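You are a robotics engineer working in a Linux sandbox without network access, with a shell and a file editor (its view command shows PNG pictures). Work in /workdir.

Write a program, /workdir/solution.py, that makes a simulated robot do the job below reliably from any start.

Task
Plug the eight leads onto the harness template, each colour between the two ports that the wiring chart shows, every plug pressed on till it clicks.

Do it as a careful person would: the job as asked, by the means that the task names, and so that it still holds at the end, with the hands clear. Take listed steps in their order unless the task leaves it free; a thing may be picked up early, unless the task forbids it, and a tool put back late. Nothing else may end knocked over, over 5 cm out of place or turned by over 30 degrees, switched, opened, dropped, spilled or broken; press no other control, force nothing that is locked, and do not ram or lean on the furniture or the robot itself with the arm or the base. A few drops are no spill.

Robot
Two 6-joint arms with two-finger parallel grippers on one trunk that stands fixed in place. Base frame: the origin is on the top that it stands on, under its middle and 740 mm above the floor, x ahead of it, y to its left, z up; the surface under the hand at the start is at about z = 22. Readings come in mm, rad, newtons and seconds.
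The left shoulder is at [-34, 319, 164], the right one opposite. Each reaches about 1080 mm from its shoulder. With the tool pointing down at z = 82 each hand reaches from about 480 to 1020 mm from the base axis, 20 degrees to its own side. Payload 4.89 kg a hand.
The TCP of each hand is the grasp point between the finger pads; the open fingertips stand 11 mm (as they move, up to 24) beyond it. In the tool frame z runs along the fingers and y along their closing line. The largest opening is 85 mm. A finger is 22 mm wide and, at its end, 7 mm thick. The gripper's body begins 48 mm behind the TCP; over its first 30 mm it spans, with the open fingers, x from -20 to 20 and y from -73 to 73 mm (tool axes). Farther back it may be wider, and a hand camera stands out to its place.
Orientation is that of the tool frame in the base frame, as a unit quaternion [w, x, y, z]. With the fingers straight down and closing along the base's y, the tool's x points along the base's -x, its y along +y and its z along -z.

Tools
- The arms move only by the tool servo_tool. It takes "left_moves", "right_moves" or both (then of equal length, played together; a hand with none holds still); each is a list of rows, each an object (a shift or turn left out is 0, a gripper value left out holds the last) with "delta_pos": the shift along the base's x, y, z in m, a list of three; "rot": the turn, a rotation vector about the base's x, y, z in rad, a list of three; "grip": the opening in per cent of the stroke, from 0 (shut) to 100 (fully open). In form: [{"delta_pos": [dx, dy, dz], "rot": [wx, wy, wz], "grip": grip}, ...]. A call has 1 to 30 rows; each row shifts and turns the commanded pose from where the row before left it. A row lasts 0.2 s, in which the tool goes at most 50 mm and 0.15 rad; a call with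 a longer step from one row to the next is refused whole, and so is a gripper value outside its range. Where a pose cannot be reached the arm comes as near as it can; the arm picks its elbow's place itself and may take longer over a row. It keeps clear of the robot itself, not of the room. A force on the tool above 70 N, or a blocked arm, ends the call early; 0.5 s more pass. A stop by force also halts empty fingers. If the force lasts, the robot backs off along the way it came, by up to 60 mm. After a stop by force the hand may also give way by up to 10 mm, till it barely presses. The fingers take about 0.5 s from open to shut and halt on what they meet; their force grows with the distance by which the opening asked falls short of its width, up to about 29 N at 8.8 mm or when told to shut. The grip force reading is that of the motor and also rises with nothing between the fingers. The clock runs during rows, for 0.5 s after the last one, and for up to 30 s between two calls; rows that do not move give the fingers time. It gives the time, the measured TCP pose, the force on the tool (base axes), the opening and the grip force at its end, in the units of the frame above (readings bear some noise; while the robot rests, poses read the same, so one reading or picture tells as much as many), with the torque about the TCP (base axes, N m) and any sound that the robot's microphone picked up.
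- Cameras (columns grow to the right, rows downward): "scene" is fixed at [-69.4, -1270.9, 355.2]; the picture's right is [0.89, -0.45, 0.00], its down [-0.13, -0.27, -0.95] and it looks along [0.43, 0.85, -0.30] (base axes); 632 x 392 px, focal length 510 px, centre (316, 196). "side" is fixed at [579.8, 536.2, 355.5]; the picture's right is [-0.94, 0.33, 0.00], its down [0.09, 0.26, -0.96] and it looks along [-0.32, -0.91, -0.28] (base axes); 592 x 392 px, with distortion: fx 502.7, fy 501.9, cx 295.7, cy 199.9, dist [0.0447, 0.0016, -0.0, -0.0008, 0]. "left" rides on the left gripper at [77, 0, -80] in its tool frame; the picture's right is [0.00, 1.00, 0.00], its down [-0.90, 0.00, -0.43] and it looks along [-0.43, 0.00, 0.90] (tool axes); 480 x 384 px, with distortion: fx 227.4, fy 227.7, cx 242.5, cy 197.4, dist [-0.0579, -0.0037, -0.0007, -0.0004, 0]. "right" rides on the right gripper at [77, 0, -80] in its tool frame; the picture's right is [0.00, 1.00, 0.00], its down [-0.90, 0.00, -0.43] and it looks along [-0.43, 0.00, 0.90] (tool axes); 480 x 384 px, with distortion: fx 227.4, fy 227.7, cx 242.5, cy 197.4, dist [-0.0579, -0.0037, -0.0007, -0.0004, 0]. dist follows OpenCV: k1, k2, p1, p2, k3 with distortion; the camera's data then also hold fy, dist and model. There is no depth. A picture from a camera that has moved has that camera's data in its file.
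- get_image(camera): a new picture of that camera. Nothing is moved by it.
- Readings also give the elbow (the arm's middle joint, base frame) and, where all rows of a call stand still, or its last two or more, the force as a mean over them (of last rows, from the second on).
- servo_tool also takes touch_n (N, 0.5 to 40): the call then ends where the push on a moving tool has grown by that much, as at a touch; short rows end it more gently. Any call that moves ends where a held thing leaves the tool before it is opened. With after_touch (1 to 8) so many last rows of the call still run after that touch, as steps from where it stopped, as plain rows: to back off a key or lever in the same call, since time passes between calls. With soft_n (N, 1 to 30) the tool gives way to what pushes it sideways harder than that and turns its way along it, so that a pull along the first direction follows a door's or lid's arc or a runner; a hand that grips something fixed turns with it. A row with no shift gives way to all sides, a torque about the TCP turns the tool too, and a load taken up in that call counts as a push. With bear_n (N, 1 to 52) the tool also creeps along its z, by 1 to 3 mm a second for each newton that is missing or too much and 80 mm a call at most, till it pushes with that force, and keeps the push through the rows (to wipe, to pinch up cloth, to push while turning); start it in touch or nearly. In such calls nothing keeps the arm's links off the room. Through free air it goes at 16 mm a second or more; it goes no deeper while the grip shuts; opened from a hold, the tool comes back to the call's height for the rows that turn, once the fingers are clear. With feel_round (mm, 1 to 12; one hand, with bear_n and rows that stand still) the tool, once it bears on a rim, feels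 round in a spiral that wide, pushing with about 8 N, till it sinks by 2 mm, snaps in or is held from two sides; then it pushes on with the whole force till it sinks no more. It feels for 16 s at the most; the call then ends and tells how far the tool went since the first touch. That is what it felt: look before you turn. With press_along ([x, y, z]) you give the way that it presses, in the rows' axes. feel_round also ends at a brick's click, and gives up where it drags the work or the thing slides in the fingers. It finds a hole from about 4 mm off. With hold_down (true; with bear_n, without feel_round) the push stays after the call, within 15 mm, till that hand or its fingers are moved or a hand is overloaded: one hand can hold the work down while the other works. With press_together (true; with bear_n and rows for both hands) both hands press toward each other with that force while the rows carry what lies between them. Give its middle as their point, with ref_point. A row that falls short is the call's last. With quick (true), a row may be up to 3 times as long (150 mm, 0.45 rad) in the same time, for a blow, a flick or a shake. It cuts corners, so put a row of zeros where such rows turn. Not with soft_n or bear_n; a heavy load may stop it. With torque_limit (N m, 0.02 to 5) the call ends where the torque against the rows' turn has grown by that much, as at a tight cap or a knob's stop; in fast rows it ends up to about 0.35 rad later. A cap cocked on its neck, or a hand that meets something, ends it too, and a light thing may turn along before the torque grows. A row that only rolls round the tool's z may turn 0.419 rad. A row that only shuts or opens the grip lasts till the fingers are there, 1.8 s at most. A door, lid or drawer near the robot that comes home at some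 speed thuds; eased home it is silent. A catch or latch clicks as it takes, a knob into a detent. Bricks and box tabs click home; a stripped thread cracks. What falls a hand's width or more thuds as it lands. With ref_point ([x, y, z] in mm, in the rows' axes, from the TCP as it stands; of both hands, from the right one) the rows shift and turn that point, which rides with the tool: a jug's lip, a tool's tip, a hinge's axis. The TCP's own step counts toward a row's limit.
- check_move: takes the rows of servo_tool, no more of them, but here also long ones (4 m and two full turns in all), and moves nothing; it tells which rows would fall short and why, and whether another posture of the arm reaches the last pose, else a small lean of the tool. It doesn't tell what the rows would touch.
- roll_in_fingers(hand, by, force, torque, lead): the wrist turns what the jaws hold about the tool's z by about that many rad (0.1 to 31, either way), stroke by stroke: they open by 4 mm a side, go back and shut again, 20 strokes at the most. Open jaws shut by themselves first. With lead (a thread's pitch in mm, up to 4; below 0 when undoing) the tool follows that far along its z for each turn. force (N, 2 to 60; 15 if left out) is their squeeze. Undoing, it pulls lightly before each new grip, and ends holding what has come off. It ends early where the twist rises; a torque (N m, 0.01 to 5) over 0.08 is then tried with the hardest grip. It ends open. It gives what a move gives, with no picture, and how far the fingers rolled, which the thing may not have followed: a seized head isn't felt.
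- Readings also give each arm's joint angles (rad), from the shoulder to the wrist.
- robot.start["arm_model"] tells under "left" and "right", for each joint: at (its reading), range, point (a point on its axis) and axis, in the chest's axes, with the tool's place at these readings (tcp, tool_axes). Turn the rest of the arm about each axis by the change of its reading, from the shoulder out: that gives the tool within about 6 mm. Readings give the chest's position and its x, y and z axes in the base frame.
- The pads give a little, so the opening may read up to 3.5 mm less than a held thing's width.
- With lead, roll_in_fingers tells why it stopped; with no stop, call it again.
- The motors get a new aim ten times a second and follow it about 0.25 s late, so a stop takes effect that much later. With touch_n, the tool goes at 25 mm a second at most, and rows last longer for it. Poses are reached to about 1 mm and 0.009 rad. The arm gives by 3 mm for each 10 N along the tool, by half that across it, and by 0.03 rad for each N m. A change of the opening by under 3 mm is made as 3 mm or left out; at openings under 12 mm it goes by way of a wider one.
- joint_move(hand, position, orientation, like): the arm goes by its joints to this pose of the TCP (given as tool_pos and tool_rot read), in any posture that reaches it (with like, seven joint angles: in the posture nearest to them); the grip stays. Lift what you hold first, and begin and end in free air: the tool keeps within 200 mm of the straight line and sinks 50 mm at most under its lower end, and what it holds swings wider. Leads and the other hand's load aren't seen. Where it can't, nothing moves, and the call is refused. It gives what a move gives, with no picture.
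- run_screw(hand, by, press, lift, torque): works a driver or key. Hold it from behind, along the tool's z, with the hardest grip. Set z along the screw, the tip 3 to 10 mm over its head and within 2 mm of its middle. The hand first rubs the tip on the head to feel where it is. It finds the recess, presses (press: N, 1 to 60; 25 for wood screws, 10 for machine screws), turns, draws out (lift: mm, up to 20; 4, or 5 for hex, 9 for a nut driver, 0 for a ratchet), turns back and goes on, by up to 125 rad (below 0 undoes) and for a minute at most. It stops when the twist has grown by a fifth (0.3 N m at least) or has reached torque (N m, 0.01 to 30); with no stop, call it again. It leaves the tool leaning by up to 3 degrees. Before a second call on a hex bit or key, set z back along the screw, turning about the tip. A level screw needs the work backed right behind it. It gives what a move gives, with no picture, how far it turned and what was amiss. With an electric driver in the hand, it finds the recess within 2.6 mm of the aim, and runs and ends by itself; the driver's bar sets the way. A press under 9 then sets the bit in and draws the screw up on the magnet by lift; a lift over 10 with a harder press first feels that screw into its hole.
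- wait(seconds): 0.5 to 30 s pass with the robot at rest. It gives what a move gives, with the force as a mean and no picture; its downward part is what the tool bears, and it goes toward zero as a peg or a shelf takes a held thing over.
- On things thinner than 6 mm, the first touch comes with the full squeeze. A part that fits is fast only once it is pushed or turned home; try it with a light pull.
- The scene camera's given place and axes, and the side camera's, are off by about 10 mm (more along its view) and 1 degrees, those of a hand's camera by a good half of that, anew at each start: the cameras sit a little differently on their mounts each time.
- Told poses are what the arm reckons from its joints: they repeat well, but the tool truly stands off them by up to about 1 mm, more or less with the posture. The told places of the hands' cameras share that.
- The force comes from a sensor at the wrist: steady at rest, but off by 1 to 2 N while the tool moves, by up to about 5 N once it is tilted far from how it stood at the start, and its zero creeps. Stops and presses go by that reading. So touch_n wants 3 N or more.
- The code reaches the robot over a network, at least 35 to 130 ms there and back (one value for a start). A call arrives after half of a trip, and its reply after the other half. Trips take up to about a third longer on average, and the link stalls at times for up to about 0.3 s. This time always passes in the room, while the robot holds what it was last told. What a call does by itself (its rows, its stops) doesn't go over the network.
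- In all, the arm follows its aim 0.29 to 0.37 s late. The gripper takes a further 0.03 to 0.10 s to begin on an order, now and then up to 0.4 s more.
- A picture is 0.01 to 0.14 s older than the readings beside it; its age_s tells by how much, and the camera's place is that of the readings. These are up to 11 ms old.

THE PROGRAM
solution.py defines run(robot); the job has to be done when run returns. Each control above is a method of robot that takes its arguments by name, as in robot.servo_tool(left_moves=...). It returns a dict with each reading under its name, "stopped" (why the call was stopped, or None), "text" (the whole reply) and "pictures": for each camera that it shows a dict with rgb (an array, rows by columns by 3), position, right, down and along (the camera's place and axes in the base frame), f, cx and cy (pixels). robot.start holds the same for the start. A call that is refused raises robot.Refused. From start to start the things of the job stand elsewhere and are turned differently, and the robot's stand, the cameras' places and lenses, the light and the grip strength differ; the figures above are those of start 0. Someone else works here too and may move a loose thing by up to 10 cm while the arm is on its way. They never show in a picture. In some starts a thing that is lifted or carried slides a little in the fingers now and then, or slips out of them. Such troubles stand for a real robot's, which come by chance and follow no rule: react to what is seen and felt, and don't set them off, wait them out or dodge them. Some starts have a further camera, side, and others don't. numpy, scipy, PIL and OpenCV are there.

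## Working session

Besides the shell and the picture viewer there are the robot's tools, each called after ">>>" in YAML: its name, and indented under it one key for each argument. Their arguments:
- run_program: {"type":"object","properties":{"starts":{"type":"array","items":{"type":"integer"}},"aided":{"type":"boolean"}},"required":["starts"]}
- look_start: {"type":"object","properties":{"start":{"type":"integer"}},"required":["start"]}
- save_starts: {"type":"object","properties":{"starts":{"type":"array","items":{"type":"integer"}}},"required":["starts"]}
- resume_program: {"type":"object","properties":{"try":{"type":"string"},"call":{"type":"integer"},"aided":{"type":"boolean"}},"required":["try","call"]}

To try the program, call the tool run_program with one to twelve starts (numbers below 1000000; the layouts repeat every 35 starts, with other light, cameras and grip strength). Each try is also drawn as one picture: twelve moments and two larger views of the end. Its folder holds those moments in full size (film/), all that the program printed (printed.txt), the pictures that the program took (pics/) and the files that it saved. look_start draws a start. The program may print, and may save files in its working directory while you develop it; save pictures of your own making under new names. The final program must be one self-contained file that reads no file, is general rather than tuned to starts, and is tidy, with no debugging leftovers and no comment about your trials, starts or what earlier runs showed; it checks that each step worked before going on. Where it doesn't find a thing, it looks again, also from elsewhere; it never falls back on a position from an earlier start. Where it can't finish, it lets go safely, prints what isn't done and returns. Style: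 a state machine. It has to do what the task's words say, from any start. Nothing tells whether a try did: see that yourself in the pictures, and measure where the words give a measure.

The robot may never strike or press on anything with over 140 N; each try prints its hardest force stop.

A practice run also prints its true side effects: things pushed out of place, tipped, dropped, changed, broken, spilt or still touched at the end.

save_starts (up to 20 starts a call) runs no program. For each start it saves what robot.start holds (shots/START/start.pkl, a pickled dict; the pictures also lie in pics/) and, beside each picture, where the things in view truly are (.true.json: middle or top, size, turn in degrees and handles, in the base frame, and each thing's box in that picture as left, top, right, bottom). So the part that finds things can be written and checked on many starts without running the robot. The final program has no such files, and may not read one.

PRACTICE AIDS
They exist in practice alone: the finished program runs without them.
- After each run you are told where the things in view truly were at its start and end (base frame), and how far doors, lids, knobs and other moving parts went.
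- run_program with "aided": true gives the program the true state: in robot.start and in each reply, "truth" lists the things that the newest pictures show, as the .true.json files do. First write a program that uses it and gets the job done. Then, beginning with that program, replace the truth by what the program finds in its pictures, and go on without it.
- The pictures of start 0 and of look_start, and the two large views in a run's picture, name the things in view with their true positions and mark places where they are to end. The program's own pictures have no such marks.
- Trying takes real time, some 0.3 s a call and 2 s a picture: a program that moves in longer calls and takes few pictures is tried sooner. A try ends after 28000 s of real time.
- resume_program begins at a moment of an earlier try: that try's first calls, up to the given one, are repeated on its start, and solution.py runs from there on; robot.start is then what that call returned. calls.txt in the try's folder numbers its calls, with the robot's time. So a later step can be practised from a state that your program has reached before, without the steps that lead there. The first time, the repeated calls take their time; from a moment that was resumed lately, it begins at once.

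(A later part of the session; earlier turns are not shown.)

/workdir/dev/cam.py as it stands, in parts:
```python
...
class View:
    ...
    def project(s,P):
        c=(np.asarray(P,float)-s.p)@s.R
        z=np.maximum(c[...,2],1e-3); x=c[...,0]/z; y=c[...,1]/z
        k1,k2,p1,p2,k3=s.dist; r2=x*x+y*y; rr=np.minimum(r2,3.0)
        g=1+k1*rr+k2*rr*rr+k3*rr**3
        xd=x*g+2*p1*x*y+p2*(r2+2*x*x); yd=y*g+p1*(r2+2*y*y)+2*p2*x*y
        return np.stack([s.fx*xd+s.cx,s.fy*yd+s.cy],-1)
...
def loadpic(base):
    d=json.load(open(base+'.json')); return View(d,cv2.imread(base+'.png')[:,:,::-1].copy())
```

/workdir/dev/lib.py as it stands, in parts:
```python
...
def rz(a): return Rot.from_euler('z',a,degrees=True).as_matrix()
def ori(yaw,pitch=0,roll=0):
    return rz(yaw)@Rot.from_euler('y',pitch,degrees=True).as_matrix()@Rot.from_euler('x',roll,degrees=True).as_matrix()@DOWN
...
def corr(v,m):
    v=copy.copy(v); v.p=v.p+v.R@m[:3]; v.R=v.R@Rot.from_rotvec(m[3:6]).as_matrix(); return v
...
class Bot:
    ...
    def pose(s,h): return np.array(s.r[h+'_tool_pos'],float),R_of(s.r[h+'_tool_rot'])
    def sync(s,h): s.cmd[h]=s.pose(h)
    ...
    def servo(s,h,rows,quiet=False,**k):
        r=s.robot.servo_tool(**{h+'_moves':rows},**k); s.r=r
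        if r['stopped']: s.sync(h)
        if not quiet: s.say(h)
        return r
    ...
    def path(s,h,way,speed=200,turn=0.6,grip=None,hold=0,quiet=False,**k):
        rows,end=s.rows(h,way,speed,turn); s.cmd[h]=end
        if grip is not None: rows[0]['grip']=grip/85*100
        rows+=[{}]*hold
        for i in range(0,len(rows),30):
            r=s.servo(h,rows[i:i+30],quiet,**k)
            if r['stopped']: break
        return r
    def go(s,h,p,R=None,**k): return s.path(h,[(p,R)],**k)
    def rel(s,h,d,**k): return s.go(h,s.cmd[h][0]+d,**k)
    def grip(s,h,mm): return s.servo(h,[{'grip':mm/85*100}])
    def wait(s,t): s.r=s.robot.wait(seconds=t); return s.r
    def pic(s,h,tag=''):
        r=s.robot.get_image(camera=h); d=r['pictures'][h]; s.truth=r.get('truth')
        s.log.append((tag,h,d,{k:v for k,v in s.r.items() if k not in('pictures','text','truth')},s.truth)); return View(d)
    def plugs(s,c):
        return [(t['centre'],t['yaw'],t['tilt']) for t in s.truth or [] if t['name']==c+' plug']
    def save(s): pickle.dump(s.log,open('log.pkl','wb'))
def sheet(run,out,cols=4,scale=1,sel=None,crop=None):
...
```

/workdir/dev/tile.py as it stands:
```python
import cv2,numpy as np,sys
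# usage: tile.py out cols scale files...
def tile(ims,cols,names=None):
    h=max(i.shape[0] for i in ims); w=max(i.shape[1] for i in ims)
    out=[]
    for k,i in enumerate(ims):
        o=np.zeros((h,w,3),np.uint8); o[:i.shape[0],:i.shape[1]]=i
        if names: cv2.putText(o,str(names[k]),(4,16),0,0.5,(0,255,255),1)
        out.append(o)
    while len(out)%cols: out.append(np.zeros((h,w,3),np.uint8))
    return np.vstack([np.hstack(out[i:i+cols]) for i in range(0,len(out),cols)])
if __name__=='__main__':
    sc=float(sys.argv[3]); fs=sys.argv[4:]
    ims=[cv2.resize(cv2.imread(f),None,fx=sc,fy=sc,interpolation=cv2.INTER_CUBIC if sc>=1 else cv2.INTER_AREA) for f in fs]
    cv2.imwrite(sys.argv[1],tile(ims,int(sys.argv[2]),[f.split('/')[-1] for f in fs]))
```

View /workdir/dev/a.png

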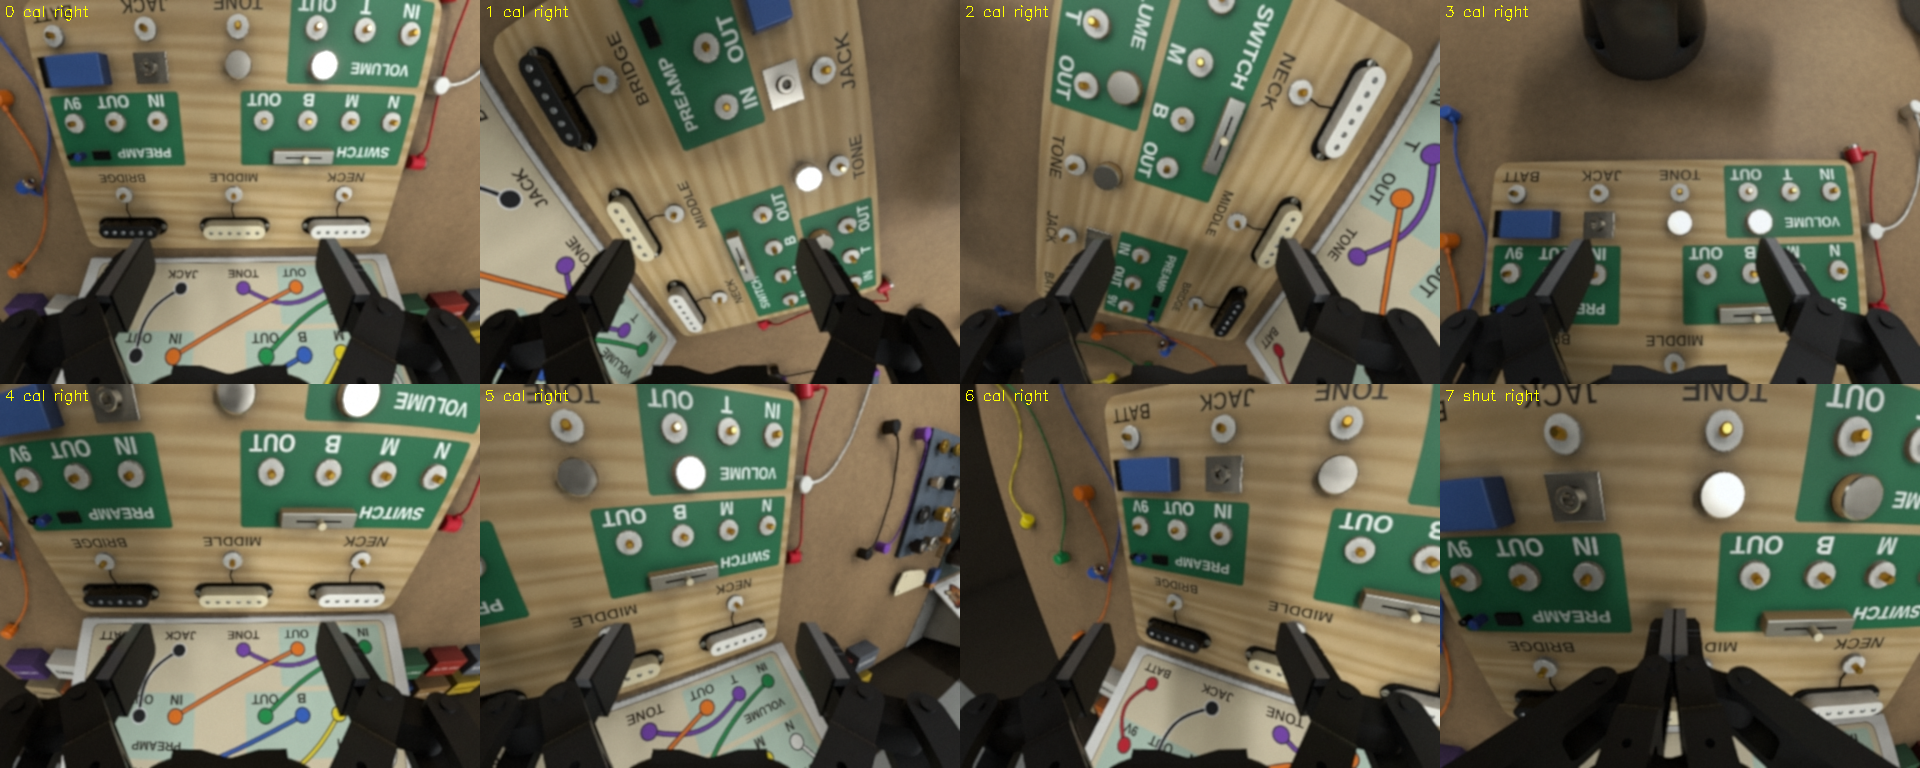

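```bash
cd /workdir/dev; cat > t1.py <<'E'
from lib import *
from cam import loadpic
from tile import tile
m=np.array([3.86,1,-1.58,-.00825,.00448,.00298])
def wire(v,c,R,im,S):
    def pl(P,col):
        uv=(v.project(np.array(P)@R.T+c)+0.5)*S-0.5
        cv2.polylines(im,[(uv*16).astype(np.int32)],False,col,1,cv2.LINE_AA,4)
    a=np.linspace(0,2*np.pi,40)
    for r,z in ((7,-10),(8,-6),(8,10)): pl(np.c_[r*np.cos(a),r*np.sin(a),z+0*a],(255,255,255))
    pl(np.c_[14+0*a,2.2*np.cos(a),3+2.2*np.sin(a)],(0,0,255))
ims=[]
for n,c,R in [('063',(410,-705,10),rz(156)),('068',(410,-705,10),rz(156)),('061',(410,-705,10),rz(156)),('063',(362,-776,8),None),('065',(362,-776,8),None),('068',(426,-640,7),None)]:
    v=corr(loadpic('../runs/003_start0/pics/'+n+'_right'),m); S=10
    im=cv2.resize(v.rgb[:,:,::-1],None,fx=S,fy=S,interpolation=cv2.INTER_CUBIC)
    if R is not None: wire(v,np.array(c),R,im,S)
    u=((v.project(np.array(c,float))+.5)*S).astype(int); cv2.circle(im,tuple(u),3,(0,0,255),-1)
    ims.append(im[max(0,u[1]-300):u[1]+300,u[0]-300:u[0]+300])
cv2.imwrite('a.png',tile(ims,3))
E
python3 t1.py; cd ..; cat > solution.py <<'E'
import sys; sys.path.insert(0,'/workdir/dev')
from lib import *
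def run(robot):
    B=Bot(robot); h='right'
    def look(tag):
        B.pic('scene',tag); print('   ',tag,B.plugs('green'))
    R=ori(156-180)
    B.go(h,[410,-705,80],R,grip=28,hold=2); B.pic(h,'above')
    B.go(h,[410,-705,29],R,hold=2); B.pic(h,'down')
    B.grip(h,0); B.pic(h,'gripped')
    s=np.array([-np.cos(np.radians(10)),-np.sin(np.radians(10)),0])
    p=np.array([410,-705,29.])
    B.go(h,[400,-705,80]); look('80')
    B.go(h,[350,-715,170]); look('170')
    B.go(h,[300,-725,230]); look('230')
    B.go(h,[260,-735,300]); look('300'); B.pic(h,'300')
    for i in range(3):
        B.wait(.5); look('wait')
    B.go(h,[300,-700,300],ori(0)); B.wait(2); look('turned')
    B.go(h,[300,-700,255]); look('touch')
    L=230
    for a in (15,30,45,60):
        B.go(h,[300+L*np.sin(np.radians(a)),-700,29+L*np.cos(np.radians(a))],speed=80); look(f'a{a}')
    B.pic(h,'end')
    B.save()
E
```

```text
(no output)
```

View /workdir/dev/a.png

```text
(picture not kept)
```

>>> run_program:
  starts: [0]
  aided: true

```text
start 0: the program ran to its end; ended at 25 s after 35 calls; force stops 0; side effects: sh green lead b is still touched; picture: runs/005_start0/film.png
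truly, at the start (base frame, mm): white lead middle [261.0, -113.0, 6.0]; white plug middle [176.0, -98.0, 10.0], turned 16.0 degrees; white plug middle [315.0, -176.0, 10.0], turned 96.0 degrees; yellow lead middle [265.0, -769.0, 5.0]; yellow plug middle [169.0, -780.0, 10.0], turned 44.0 degrees; yellow plug middle [362.0, -776.0, 8.0], turned -143.0 degrees; blue lead middle [318.0, -614.0, 5.0]; blue plug middle [177.0, -652.0, 10.0], turned 41.0 degrees; blue plug middle [426.0, -640.0, 7.0], turned 32.0 degrees; green lead middle [288.0, -701.0, 5.0]; green plug middle [177.0, -754.0, 10.0], turned 48.0 degrees; green plug middle [410.0, -705.0, 10.0], turned 156.0 degrees; purple lead middle [337.0, 58.0, 6.0]; purple plug middle [250.0, 38.0, 10.0], turned 53.0 degrees; purple plug middle [409.0, 9.0, 10.0], turned 107.0 degrees; orange lead middle [453.0, -645.0, 5.0]
truly, at the end (base frame, mm): white lead middle [261.0, -113.0, 6.0]; white plug middle [176.0, -98.0, 10.0], turned 16.0 degrees; white plug middle [315.0, -176.0, 10.0], turned 96.0 degrees; yellow lead middle [265.0, -769.0, 5.0]; yellow plug middle [169.0, -780.0, 10.0], turned 43.0 degrees; yellow plug middle [362.0, -776.0, 8.0], turned -143.0 degrees; blue lead middle [318.0, -614.0, 5.0]; blue plug middle [177.0, -652.0, 10.0], turned 41.0 degrees; blue plug middle [426.0, -640.0, 7.0], turned 32.0 degrees; green lead middle [397.0, -695.0, 58.0]; green plug middle [286.0, -698.0, 10.0], turned 15.0 degrees; green plug middle [499.0, -699.0, 125.0], turned 180.0 degrees; purple lead middle [337.0, 58.0, 6.0]; purple plug middle [250.0, 38.0, 10.0], turned 53.0 degrees; purple plug middle [409.0, 9.0, 10.0], turned 107.0 degrees; orange lead middle [453.0, -645.0, 5.0]
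0.5] M [0.03, -0.08, 0.01] op 27.7 0.2  
 4.2 right [409.6, -704.5, 28.9] cmd [ 410. -705.   29.] F [-0.4, -0.1, -0.4] M [0.01, -0.07, 0.01] op 27.7 0.0  
 5.3 right [409.6, -704.5, 28.9] cmd [ 410. -705.   29.] F [-0.5, 0.0, 0.0] M [0.01, -0.09, 0.02] op 15.8 28.9  
 6.4 right [400.1, -705.1, 80.1] cmd [ 400. -705.   80.] F [-0.5, 0.3, -1.0] M [-0.03, -0.06, 0.0] op 15.8 29.2  
    80 [([177.0, -754.0, 10.0], 48.0, 0), ([401.0, -705.0, 61.0], 156.0, 0)]
 7.7 right [350.2, -714.9, 169.5] cmd [ 350. -715.  170.] F [-0.3, -0.8, -0.5] M [0.12, -0.05, 0.01] op 15.8 28.5  
    170 [([176.0, -755.0, 12.0], 48.0, 12), ([351.0, -715.0, 151.0], 156.0, 0)]
 8.8 right [300.0, -724.6, 230.1] cmd [ 300. -725.  230.] F [-0.3, -0.4, -0.9] M [0.07, -0.03, 0.01] op 15.8 28.7  
    230 [([173.0, -752.0, 11.0], 56.0, 86), ([301.0, -725.0, 211.0], 156.0, 0)]
 10.1 right [259.7, -734.5, 299.6] cmd [ 260. -735.  300.] F [-0.1, -0.5, -1.1] M [0.08, -0.02, 0.0] op 15.8 28.8  
    300 [([165.0, -747.0, 61.0], 46.0, 79), ([260.0, -735.0, 281.0], 156.0, 0)]
    wait [([196.0, -735.0, 53.0], 64.0, 87), ([260.0, -735.0, 281.0], 156.0, 0)]
    wait [([213.0, -727.0, 50.0], 88.0, 91), ([260.0, -735.0, 281.0], 156.0, 0)]
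    wait [([219.0, -724.0, 50.0], 101.0, 93), ([260.0, -735.0, 281.0], 156.0, 0)]
 14.9 right [300.0, -699.1, 299.7] cmd [ 300. -700.  300.] F [-0.2, -0.5, -0.9] M [0.07, -0.04, 0.01] op 15.8 28.5  
    turned [([260.0, -704.0, 49.0], 128.0, 93), ([301.0, -699.0, 281.0], 180.0, 0)]
 18.5 right [300.3, -699.1, 254.4] cmd [ 300. -700.  255.] F [-0.7, -0.9, 0.4] M [0.13, -0.1, 0.01] op 15.8 28.5  
    touch [([264.0, -700.0, 11.0], 100.0, 90), ([301.0, -699.0, 236.0], 180.0, 0)]
 20.0 right [359.4, -699.2, 250.7] cmd [ 359.53 -700.    251.16] F [-1.2, -0.5, -0.7] M [0.06, -0.16, 0.02] op 15.8 29.4  
    a15 [([265.0, -702.0, 12.0], 67.0, 87), ([360.0, -699.0, 232.0], 180.0, 0)]
 21.5 right [415.7, -699.2, 227.5] cmd [ 415.   -700.    228.19] F [-0.1, -0.7, -0.4] M [0.11, -0.02, 0.01] op 15.8 28.7  
    a30 [([268.0, -702.0, 13.0], 21.0, 76), ([416.0, -699.0, 209.0], 180.0, 0)]
 23.0 right [462.9, -699.3, 191.2] cmd [ 462.63 -700.    191.63] F [-0.7, -0.3, -1.0] M [0.03, -0.1, 0.01] op 15.8 28.9  
    a45 [([271.0, -700.0, 14.0], 27.0, 62), ([464.0, -699.0, 172.0], 180.0, 0)]
 24.5 right [498.8, -699.2, 143.9] cmd [ 499.19 -700.    144.  ] F [-1.1, -0.8, -0.2] M [0.11, -0.15, 0.02] op 15.8 29.1  
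    a60 [([286.0, -698.0, 10.0], 15.0, 0), ([499.0, -699.0, 125.0], 180.0, 0)]
```

```bash
cd /workdir/dev; python3 -c "
from lib import *
sheet('../runs/005_start0','a.png',4,0.75,sel=lambda i,t,h:h=='scene')
sheet('../runs/005_start0','b.png',3,1.3,sel=lambda i,t,h:h!='scene')"
```

```text
(no output)
```

View /workdir/dev/a.png

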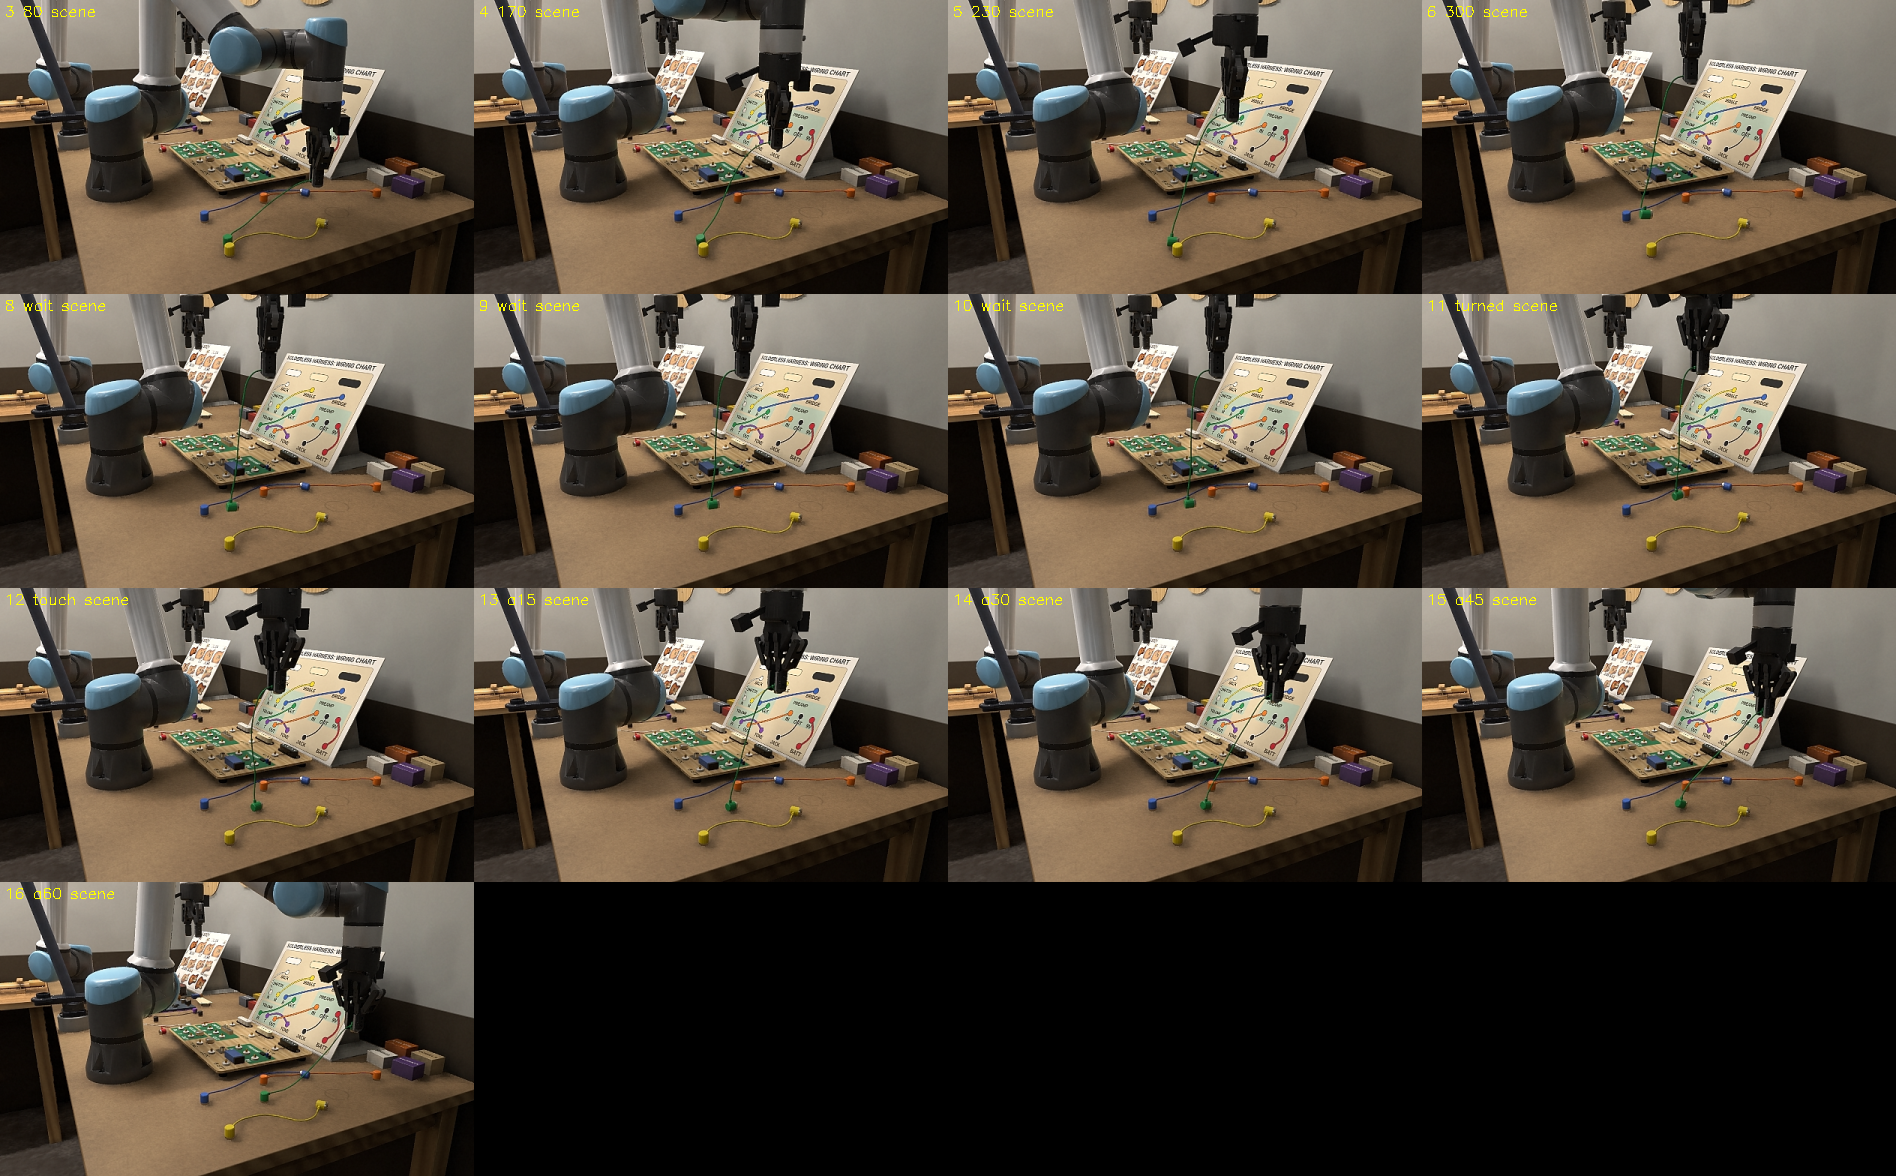

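View /workdir/dev/b.png

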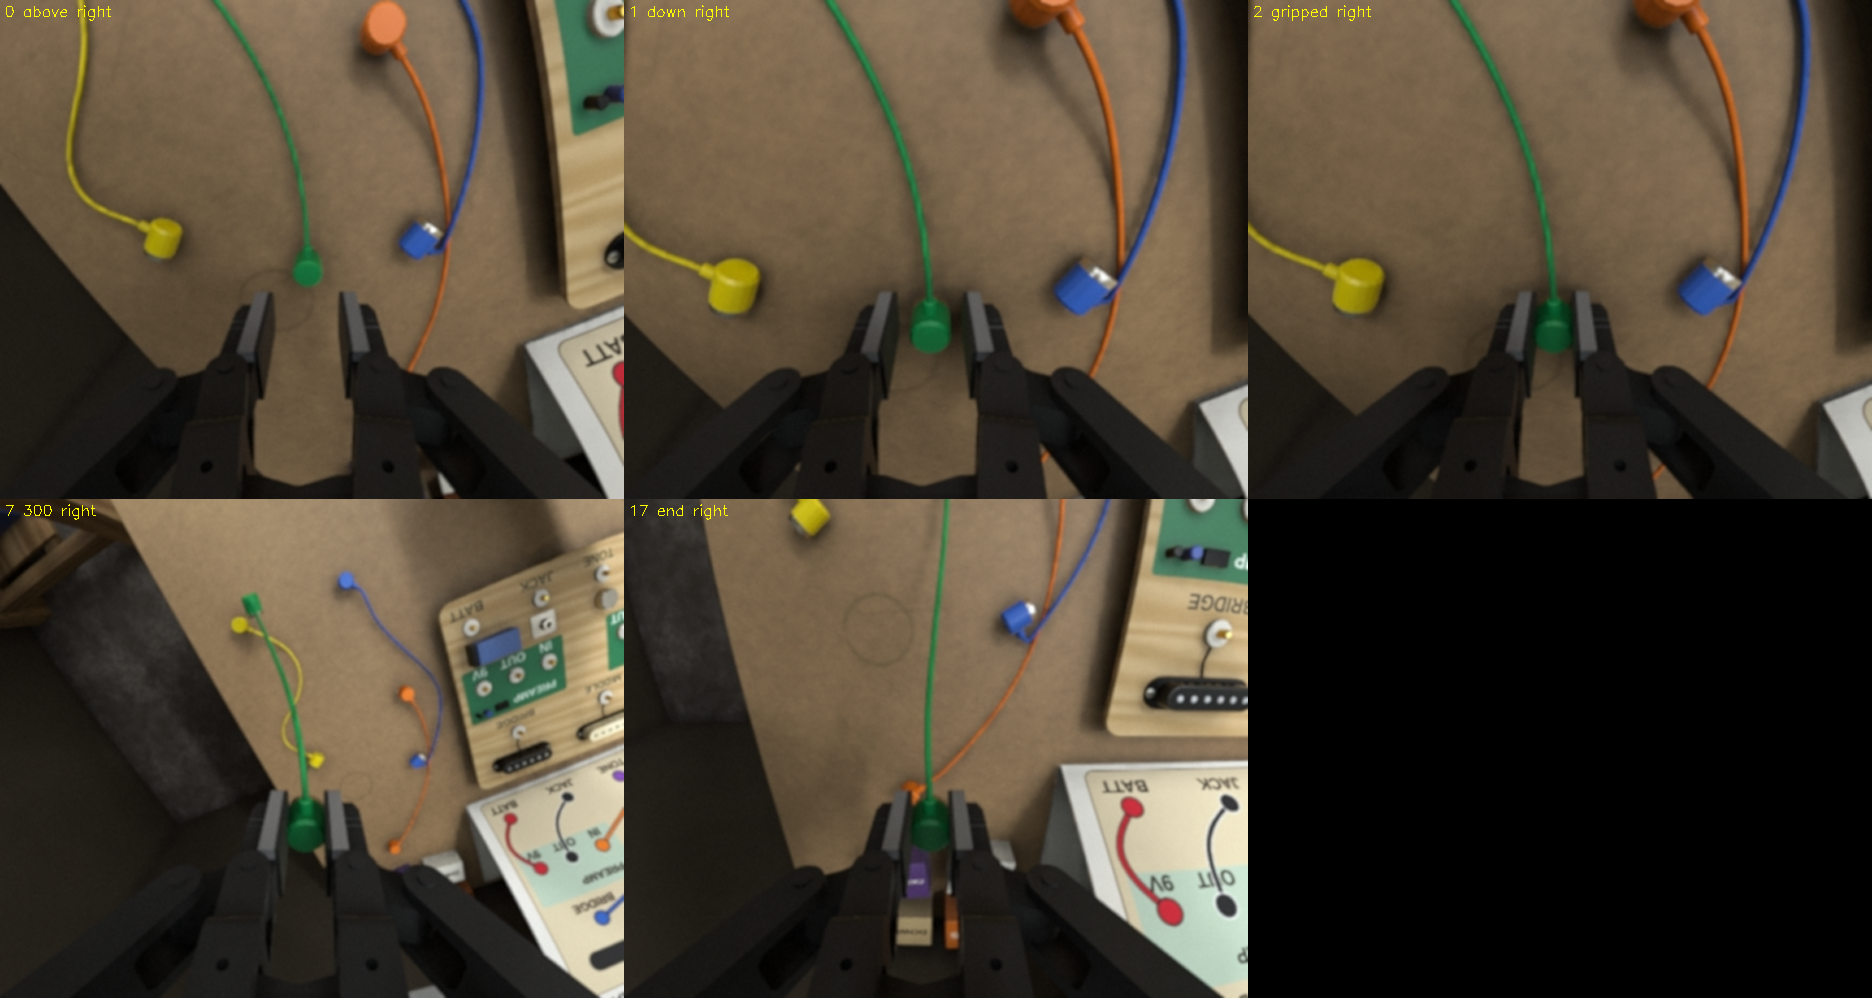

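```bash
cd /workdir; tail -3 runs/005_start0/calls.txt; cat > solution.py <<'E'
import sys; sys.path.insert(0,'/workdir/dev')
from lib import *
def run(robot):
    B=Bot(robot); h='right'
    def look(tag):
        B.pic('scene',tag); print('   ',tag,B.plugs('green'))
    R=ori(70); pin=np.array([350.9,-497.4,0])
    base=pin+R[:,0]*3.3
    B.go(h,base+[0,0,75],R,speed=100,hold=2); look('over')
    def fix(p):
        e=p-B.pose(h)[0]; e[2]=0; B.rel(h,e,hold=1,quiet=True)
    for d in ([0,0],[1.5,0],[-1.5,0],[0,1.5],[0,-1.5],[2.5,0],[-2.5,0],[0,2.5],[0,-2.5],[3.5,0],[-3.5,0]):
        p=base+R[:,0]*d[0]+R[:,1]*d[1]
        B.go(h,p+[0,0,66],R,hold=1,quiet=True); fix(p)
        print(d, B.pose(h)[0]-p)
        B.rel(h,[0,0,-14],speed=8,touch_n=3,quiet=True); print('   ',B.pose(h)[0]-p,B.r[h+'_contact_force'],B.r['text'].split('\n')[0][:40],[l for l in B.r['text'].split('\n') if 'click' in l])
        B.rel(h,[0,0,66-B.cmd[h][0][2]],quiet=True)
    B.go(h,base+[0,0,66],R,hold=1); fix(base); B.pic(h,'66')
    B.rel(h,[0,0,-3])
    for i in range(20):
        r=B.rel(h,[0,0,-1],hold=2)
        if abs(r[h+'_contact_force'][2])>45: break
    B.pic(h,'pressed'); look('pressed'); print(r.keys())
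    B.go(h,base+[0,0,55],R,hold=2)
    for i in range(12):
        r=B.rel(h,[0,0,1],hold=2)
    look('pulled')
    B.save()
E
```

```text
33 24.5 s servo_tool
34 24.5 s get_image
35 24.6 s get_image
```

>>> resume_program:
  try: "005_start0"
  call: 35
  aided: true

```text
start 0: the program ran to its end; ended at 121 s after 86 calls; force stops 0; side effects: sh green lead b is still touched; picture: runs/006_start0/film.png
truly, at the start (base frame, mm): white lead middle [261.0, -113.0, 6.0]; white plug middle [176.0, -98.0, 10.0], turned 16.0 degrees; white plug middle [315.0, -176.0, 10.0], turned 96.0 degrees; yellow lead middle [265.0, -769.0, 5.0]; yellow plug middle [169.0, -780.0, 10.0], turned 44.0 degrees; yellow plug middle [362.0, -776.0, 8.0], turned -143.0 degrees; blue lead middle [318.0, -614.0, 5.0]; blue plug middle [177.0, -652.0, 10.0], turned 41.0 degrees; blue plug middle [426.0, -640.0, 7.0], turned 32.0 degrees; green lead middle [288.0, -701.0, 5.0]; green plug middle [177.0, -754.0, 10.0], turned 48.0 degrees; green plug middle [410.0, -705.0, 10.0], turned 156.0 degrees; purple lead middle [337.0, 58.0, 6.0]; purple plug middle [250.0, 38.0, 10.0], turned 53.0 degrees; purple plug middle [409.0, 9.0, 10.0], turned 107.0 degrees; orange lead middle [453.0, -645.0, 5.0]
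truly, at the end (base frame, mm): white lead middle [261.0, -113.0, 6.0]; white plug middle [176.0, -98.0, 10.0], turned 16.0 degrees; white plug middle [315.0, -176.0, 10.0], turned 96.0 degrees; yellow lead middle [265.0, -769.0, 5.0]; yellow plug middle [169.0, -780.0, 10.0], turned 43.0 degrees; yellow plug middle [362.0, -776.0, 8.0], turned -143.0 degrees; blue lead middle [318.0, -614.0, 5.0]; blue plug middle [177.0, -652.0, 10.0], turned 41.0 degrees; blue plug middle [426.0, -640.0, 7.0], turned 32.0 degrees; green lead middle [340.0, -607.0, 26.0]; green plug middle [285.0, -699.0, 10.0], turned 29.0 degrees; green plug middle [350.0, -497.0, 54.0], turned -112.0 degrees; purple lead middle [337.0, 58.0, 6.0]; purple plug middle [250.0, 38.0, 10.0], turned 53.0 degrees; purple plug middle [409.0, 9.0, 10.0], turned 107.0 degrees; orange lead middle [453.0, -645.0, 5.0]
 0.05] op 15.8 28.7  
 103.3 right [350.5, -501.2, 53.9] cmd [ 349.74 -500.2    44.  ] F [-4.8, 4.5, 28.2] M [0.12, 0.08, 0.05] op 15.8 28.7  
 104.5 right [350.5, -501.2, 53.9] cmd [ 349.74 -500.2    43.  ] F [-5.3, 5.0, 31.3] M [0.14, 0.11, 0.04] op 15.8 28.9  
    pressed [([285.0, -699.0, 10.0], 27.0, 0), ([351.0, -498.0, 42.0], -112.0, 24)]
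dict_keys(['stopped', 'text', 'clock', 'left_tool_pos', 'left_tool_rot', 'left_contact_force', 'left_mean force', 'left_moment', 'left_opening', 'left_grasp_force', 'left_joint angles', 'left_elbow', 'right_tool_pos', 'right_tool_rot', 'right_contact_force', 'right_mean force', 'right_moment', 'right_opening', 'right_grasp_force', 'right_joint angles', 'right_elbow', "right joints allow a turn about the tool's z of", 'chest position', 'chest axes', 'truth', 'pictures'])
 105.9 right [350.5, -501.0, 53.9] cmd [ 349.77 -500.5    55.  ] F [3.6, -1.1, -3.9] M [-0.06, -0.06, 0.01] op 15.8 29.0  
 107.1 right [350.5, -501.0, 54.1] cmd [ 349.77 -500.5    56.  ] F [4.6, -1.7, -6.7] M [-0.08, -0.07, 0.01] op 15.8 28.6  
 108.4 right [350.3, -500.7, 57.2] cmd [ 349.77 -500.5    57.  ] F [2.5, -0.9, -1.7] M [0.04, -0.14, 0.01] op 15.8 28.6  
 109.6 right [350.3, -500.8, 58.3] cmd [ 349.77 -500.5    58.  ] F [1.7, -1.1, -1.7] M [0.02, -0.18, 0.02] op 15.8 28.5  
 110.9 right [349.7, -500.0, 59.5] cmd [ 349.77 -500.5    59.  ] F [-1.0, -0.2, -1.2] M [0.04, -0.13, 0.01] op 15.8 28.1  
 112.1 right [349.4, -500.2, 60.2] cmd [ 349.77 -500.5    60.  ] F [-1.3, -0.6, -1.3] M [0.1, -0.18, 0.03] op 15.8 28.7  
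 113.4 right [349.5, -500.1, 61.1] cmd [ 349.77 -500.5    61.  ] F [-0.8, -0.8, -1.0] M [0.12, -0.12, 0.01] op 15.8 29.1  
 114.7 right [349.7, -500.2, 62.1] cmd [ 349.77 -500.5    62.  ] F [-0.5, -0.6, -1.1] M [0.1, -0.07, 0.01] op 15.8 28.6  
 115.9 right [349.5, -500.2, 63.0] cmd [ 349.77 -500.5    63.  ] F [-0.4, -0.7, -1.0] M [0.11, -0.05, 0.01] op 15.8 28.7  
 117.2 right [349.6, -500.3, 64.0] cmd [ 349.77 -500.5    64.  ] F [-0.2, -0.3, -0.4] M [0.06, -0.04, 0.01] op 15.8 29.2  
 118.4 right [349.5, -500.2, 64.8] cmd [ 349.77 -500.5    65.  ] F [-0.2, -0.3, -0.7] M [0.06, -0.03, 0.01] op 15.8 29.5  
 119.7 right [349.6, -500.4, 65.6] cmd [ 349.77 -500.5    66.  ] F [-0.3, 0.0, -0.7] M [0.02, -0.03, 0.01] op 15.8 29.1  
 120.9 right [349.4, -500.3, 66.7] cmd [ 349.77 -500.5    67.  ] F [-0.5, -0.4, -0.9] M [0.06, -0.07, 0.01] op 15.8 28.6  
    pulled [([285.0, -699.0, 10.0], 29.0, 0), ([350.0, -497.0, 54.0], -112.0, 24)]
```

```bash
cd /workdir; cut -c1-220 runs/006_start0/printed.txt | head -50; cd dev;  python3 -c "
from lib import *
sheet('../runs/006_start0','b.png',2,3,sel=lambda i,t,h:h!='scene',crop=(150,384,120,360))"
```

```text
 28.3 right [349.5, -500.8, 74.7] cmd [ 349.77 -500.5    75.  ] F [-0.1, -0.7, -0.7] M [0.12, -0.03, 0.03] op 15.8 28.1  
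    over [([285.0, -699.0, 10.0], 26.0, 0), ([349.0, -500.0, 56.0], -111.0, 0)]
[0, 0] [ 0.13  0.5  65.9 ]
    [ 0.23  0.6  63.1 ] [-0.1, -1.0, 0.2] clock: 31.8 []
[1.5, 0] [-0.46  0.21 66.  ]
    [ 0.34 -0.39 63.6 ] [0.5, -1.5, 0.1] clock: 36.0 []
[-1.5, 0] [ 0.12 -0.01 66.3 ]
    [ 0.12 -0.11 63.3 ] [-0.5, -0.6, -0.6] clock: 40.5 []
[0, 1.5] [ 0.14  0.29 65.9 ]
    [-0.26 -0.31 62.9 ] [-0.6, -0.9, 1.2] clock: 44.8 []
[0, -1.5] [-0.18  0.31 65.7 ]
    [-0.18  0.21 63.2 ] [-0.3, -0.9, 0.0] clock: 49.3 []
[2.5, 0] [-0.32  0.15 66.1 ]
    [ 0.78  0.35 64.1 ] [1.6, -0.5, -0.6] clock: 53.5 []
[-2.5, 0] [ 0.07 -0.05 66.  ]
    [ 0.07 -0.35 63.1 ] [-0.1, -0.7, 0.9] clock: 57.9 []
[0, 2.5] [-0.52  0.95 66.1 ]
    [-0.52  1.05 63.1 ] [-0.9, -0.3, -0.1] clock: 62.2 []
[0, -2.5] [-0.02 -0.24 65.7 ]
    [-0.12 -0.34 62.9 ] [0.2, -0.8, -0.2] clock: 66.6 []
[3.5, 0] [ 0.03 -0.11 66.  ]
    [ 0.93  0.49 62.5 ] [0.2, -0.1, -0.2] clock: 71.1 []
[-3.5, 0] [ 0.63  0.71 65.6 ]
    [ 0.53  0.71 63.3 ] [-1.0, -1.4, -0.5] clock: 75.5 []
 77.4 right [349.8, -500.8, 65.6] cmd [ 349.77 -500.5    66.  ] F [-0.4, 0.0, -0.1] M [0.01, -0.06, 0.01] op 15.8 29.1  
 79.4 right [349.7, -500.5, 63.3] cmd [ 349.74 -500.2    63.  ] F [0.0, -1.0, 0.7] M [0.14, 0.01, 0.02] op 15.8 29.1  
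 80.6 right [349.7, -500.5, 63.3] cmd [ 349.74 -500.2    62.  ] F [-0.8, -0.5, 3.4] M [0.15, 0.0, 0.02] op 15.8 28.5  
 81.9 right [349.7, -500.5, 63.3] cmd [ 349.74 -500.2    61.  ] F [-1.6, 0.2, 6.3] M [0.14, 0.0, 0.02] op 15.8 28.7  
 83.2 right [349.8, -500.5, 63.3] cmd [ 349.74 -500.2    60.  ] F [-2.1, 0.8, 9.1] M [0.15, 0.05, 0.02] op 15.8 28.7  
 84.4 right [349.8, -500.6, 63.3] cmd [ 349.74 -500.2    59.  ] F [-2.9, 1.2, 12.1] M [0.19, 0.07, 0.02] op 15.8 28.9  
 85.7 right [349.8, -500.6, 63.3] cmd [ 349.74 -500.2    58.  ] F [-3.5, 1.9, 15.2] M [0.2, 0.08, 0.02] op 15.8 28.7  
 86.9 right [349.8, -500.6, 63.3] cmd [ 349.74 -500.2    57.  ] F [-4.3, 2.4, 18.3] M [0.2, 0.09, 0.03] op 15.8 28.9  
 88.2 right [349.9, -500.6, 63.3] cmd [ 349.74 -500.2    56.  ] F [-4.9, 2.8, 20.9] M [0.24, 0.12, 0.02] op 15.8 29.0  
 89.4 right [350.0, -500.5, 62.9] cmd [ 349.74 -500.2    55.  ] F [-5.1, 3.7, 22.9] M [0.26, 0.1, 0.03] op 15.8 29.4  
 90.7 right [350.2, -500.0, 61.8] cmd [ 349.74 -500.2    54.  ] F [-5.9, 4.3, 24.7] M [0.3, 0.04, 0.04] op 15.8 28.6  
 92.0 right [350.3, -500.0, 61.5] cmd [ 349.74 -500.2    53.  ] F [-5.7, 4.3, 24.7] M [0.27, 0.06, 0.04] op 15.8 28.8  
 93.2 right [350.3, -500.0, 61.3] cmd [ 349.74 -500.2    52.  ] F [-4.2, 6.8, 26.2] M [0.3, 0.09, 0.04] op 15.8 28.8  
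 94.5 right [350.3, -499.8, 60.4] cmd [ 349.74 -500.2    51.  ] F [-4.6, 7.2, 27.1] M [0.39, 0.05, 0.03] op 15.8 28.5  
 95.7 right [350.2, -499.7, 59.5] cmd [ 349.74 -500.2    50.  ] F [-5.3, 7.5, 27.6] M [0.36, 0.02, 0.03] op 15.8 28.9  
 97.0 right [350.4, -499.5, 58.9] cmd [ 349.74 -500.2    49.  ] F [-5.9, 7.6, 28.7] M [0.35, 0.04, 0.03] op 15.8 28.8  
 98.2 right [350.7, -499.6, 58.4] cmd [ 349.74 -500.2    48.  ] F [-6.1, 8.3, 30.7] M [0.35, 0.07, 0.03] op 15.8 29.5  
 99.5 right [350.8, -499.5, 57.7] cmd [ 349.74 -500.2    47.  ] F [-6.1, 8.4, 30.6] M [0.34, 0.05, 0.04] op 15.8 28.3  
 100.7 right [350.5, -501.2, 53.9] cmd [ 349.74 -500.2    46.  ] F [-3.5, 3.4, 22.6] M [0.08, 0.06, 0.06] op 15.8 28.9  
 102.0 right [350.5, -501.2, 53.9] cmd [ 349.74 -500.2    45.  ] F [-4.1, 4.1, 25.2] M [0.11, 0.07, 0.05] op 15.8 28.7  
 103.3 right [350.5, -501.2, 53.9] cmd [ 349.74 -500.2    44.  ] F [-4.8, 4.5, 28.2] M [0.12, 0.08, 0.05] op 15.8 28.7  
 104.5 right [350.5, -501.2, 53.9] cmd [ 349.74 -500.2    43.  ] F [-5.3, 5.0, 31.3] M [0.14, 0.11, 0.04] op 15.8 28.9  
    pressed [([285.0, -699.0, 10.0], 27.0, 0), ([351.0, -498.0, 42.0], -112.0, 24)]
dict_keys(['stopped', 'text', 'clock', 'left_tool_pos', 'left_tool_rot', 'left_contact_force', 'left_mean force', 'left_moment', 'left_opening', 'left_grasp_force', 'left_joint angles', 'left_elbow', 'right_tool_pos', 'r
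 105.9 right [350.5, -501.0, 53.9] cmd [ 349.77 -500.5    55.  ] F [3.6, -1.1, -3.9] M [-0.06, -0.06, 0.01] op 15.8 29.0  
 107.1 right [350.5, -501.0, 54.1] cmd [ 349.77 -500.5    56.  ] F [4.6, -1.7, -6.7] M [-0.08, -0.07, 0.01] op 15.8 28.6  
```

View /workdir/dev/b.png

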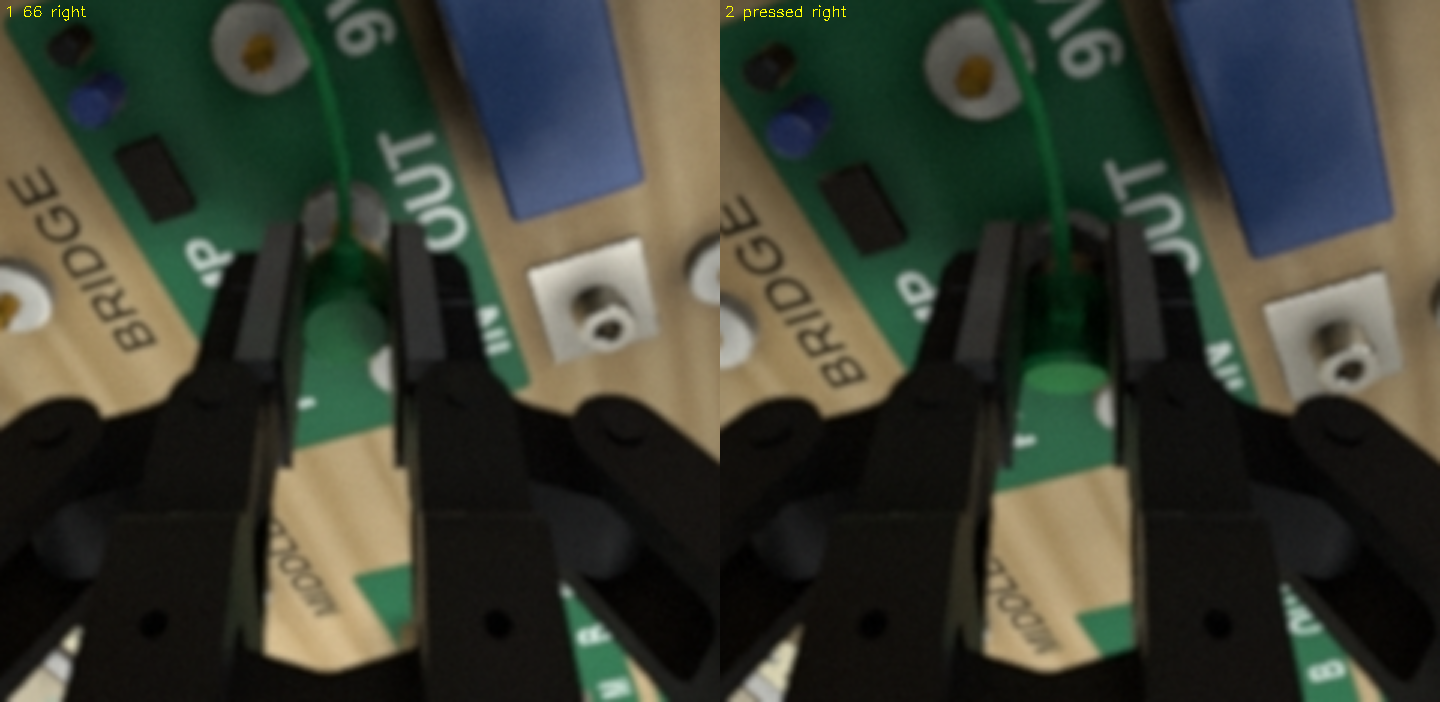

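```bash
cd /workdir; cat > solution.py <<'E'
import sys; sys.path.insert(0,'/workdir/dev')
from lib import *
def run(robot):
    B=Bot(robot); h='right'
    def look(tag):
        B.pic('scene',tag); print('   ',tag,B.plugs('green'))
    R=ori(70); pin=np.array([350.9,-497.4,0])
    base=pin+R[:,0]*3.3
    B.go(h,base+[0,0,75],R,speed=100,hold=2); look('over')
    B.go(h,base+[0,0,66],R,hold=2); B.pic(h,'66')
    B.servo(h,[{}]*3,bear_n=12,feel_round=4); B.sync(h); look('felt'); B.pic(h,'felt')
    p=B.pose(h)[0]
    B.servo(h,[{}]*3)
    for d in ([1.5,0,0],[-3,0,0],[1.5,1.5,0],[0,-3,0],[0,1.5,0]):
        B.rel(h,d,hold=3)
    for i in range(14):
        r=B.rel(h,[0,0,-1],hold=2)
        if abs(r[h+'_contact_force'][2])>30: break
    B.pic(h,'pressed'); look('pressed')
    B.go(h,B.pose(h)[0],hold=2)
    for i in range(14):
        r=B.rel(h,[0,0,1],hold=2)
    look('pulled')
    B.rel(h,[0,0,60])
    B.go(h,[420,-330,230],ori(0,0,60))
    look('shown')
    Rl=ori(-90,-30); P=B.pose(h)[0]+B.pose(h)[1][:,2]*25
    B.go('left',P+[0,250,50],Rl); B.pic('left','far')
    B.go('left',P+[0,110,0],Rl); B.pic('left','far')
    B.save()
E
```

```text
(no output)
```

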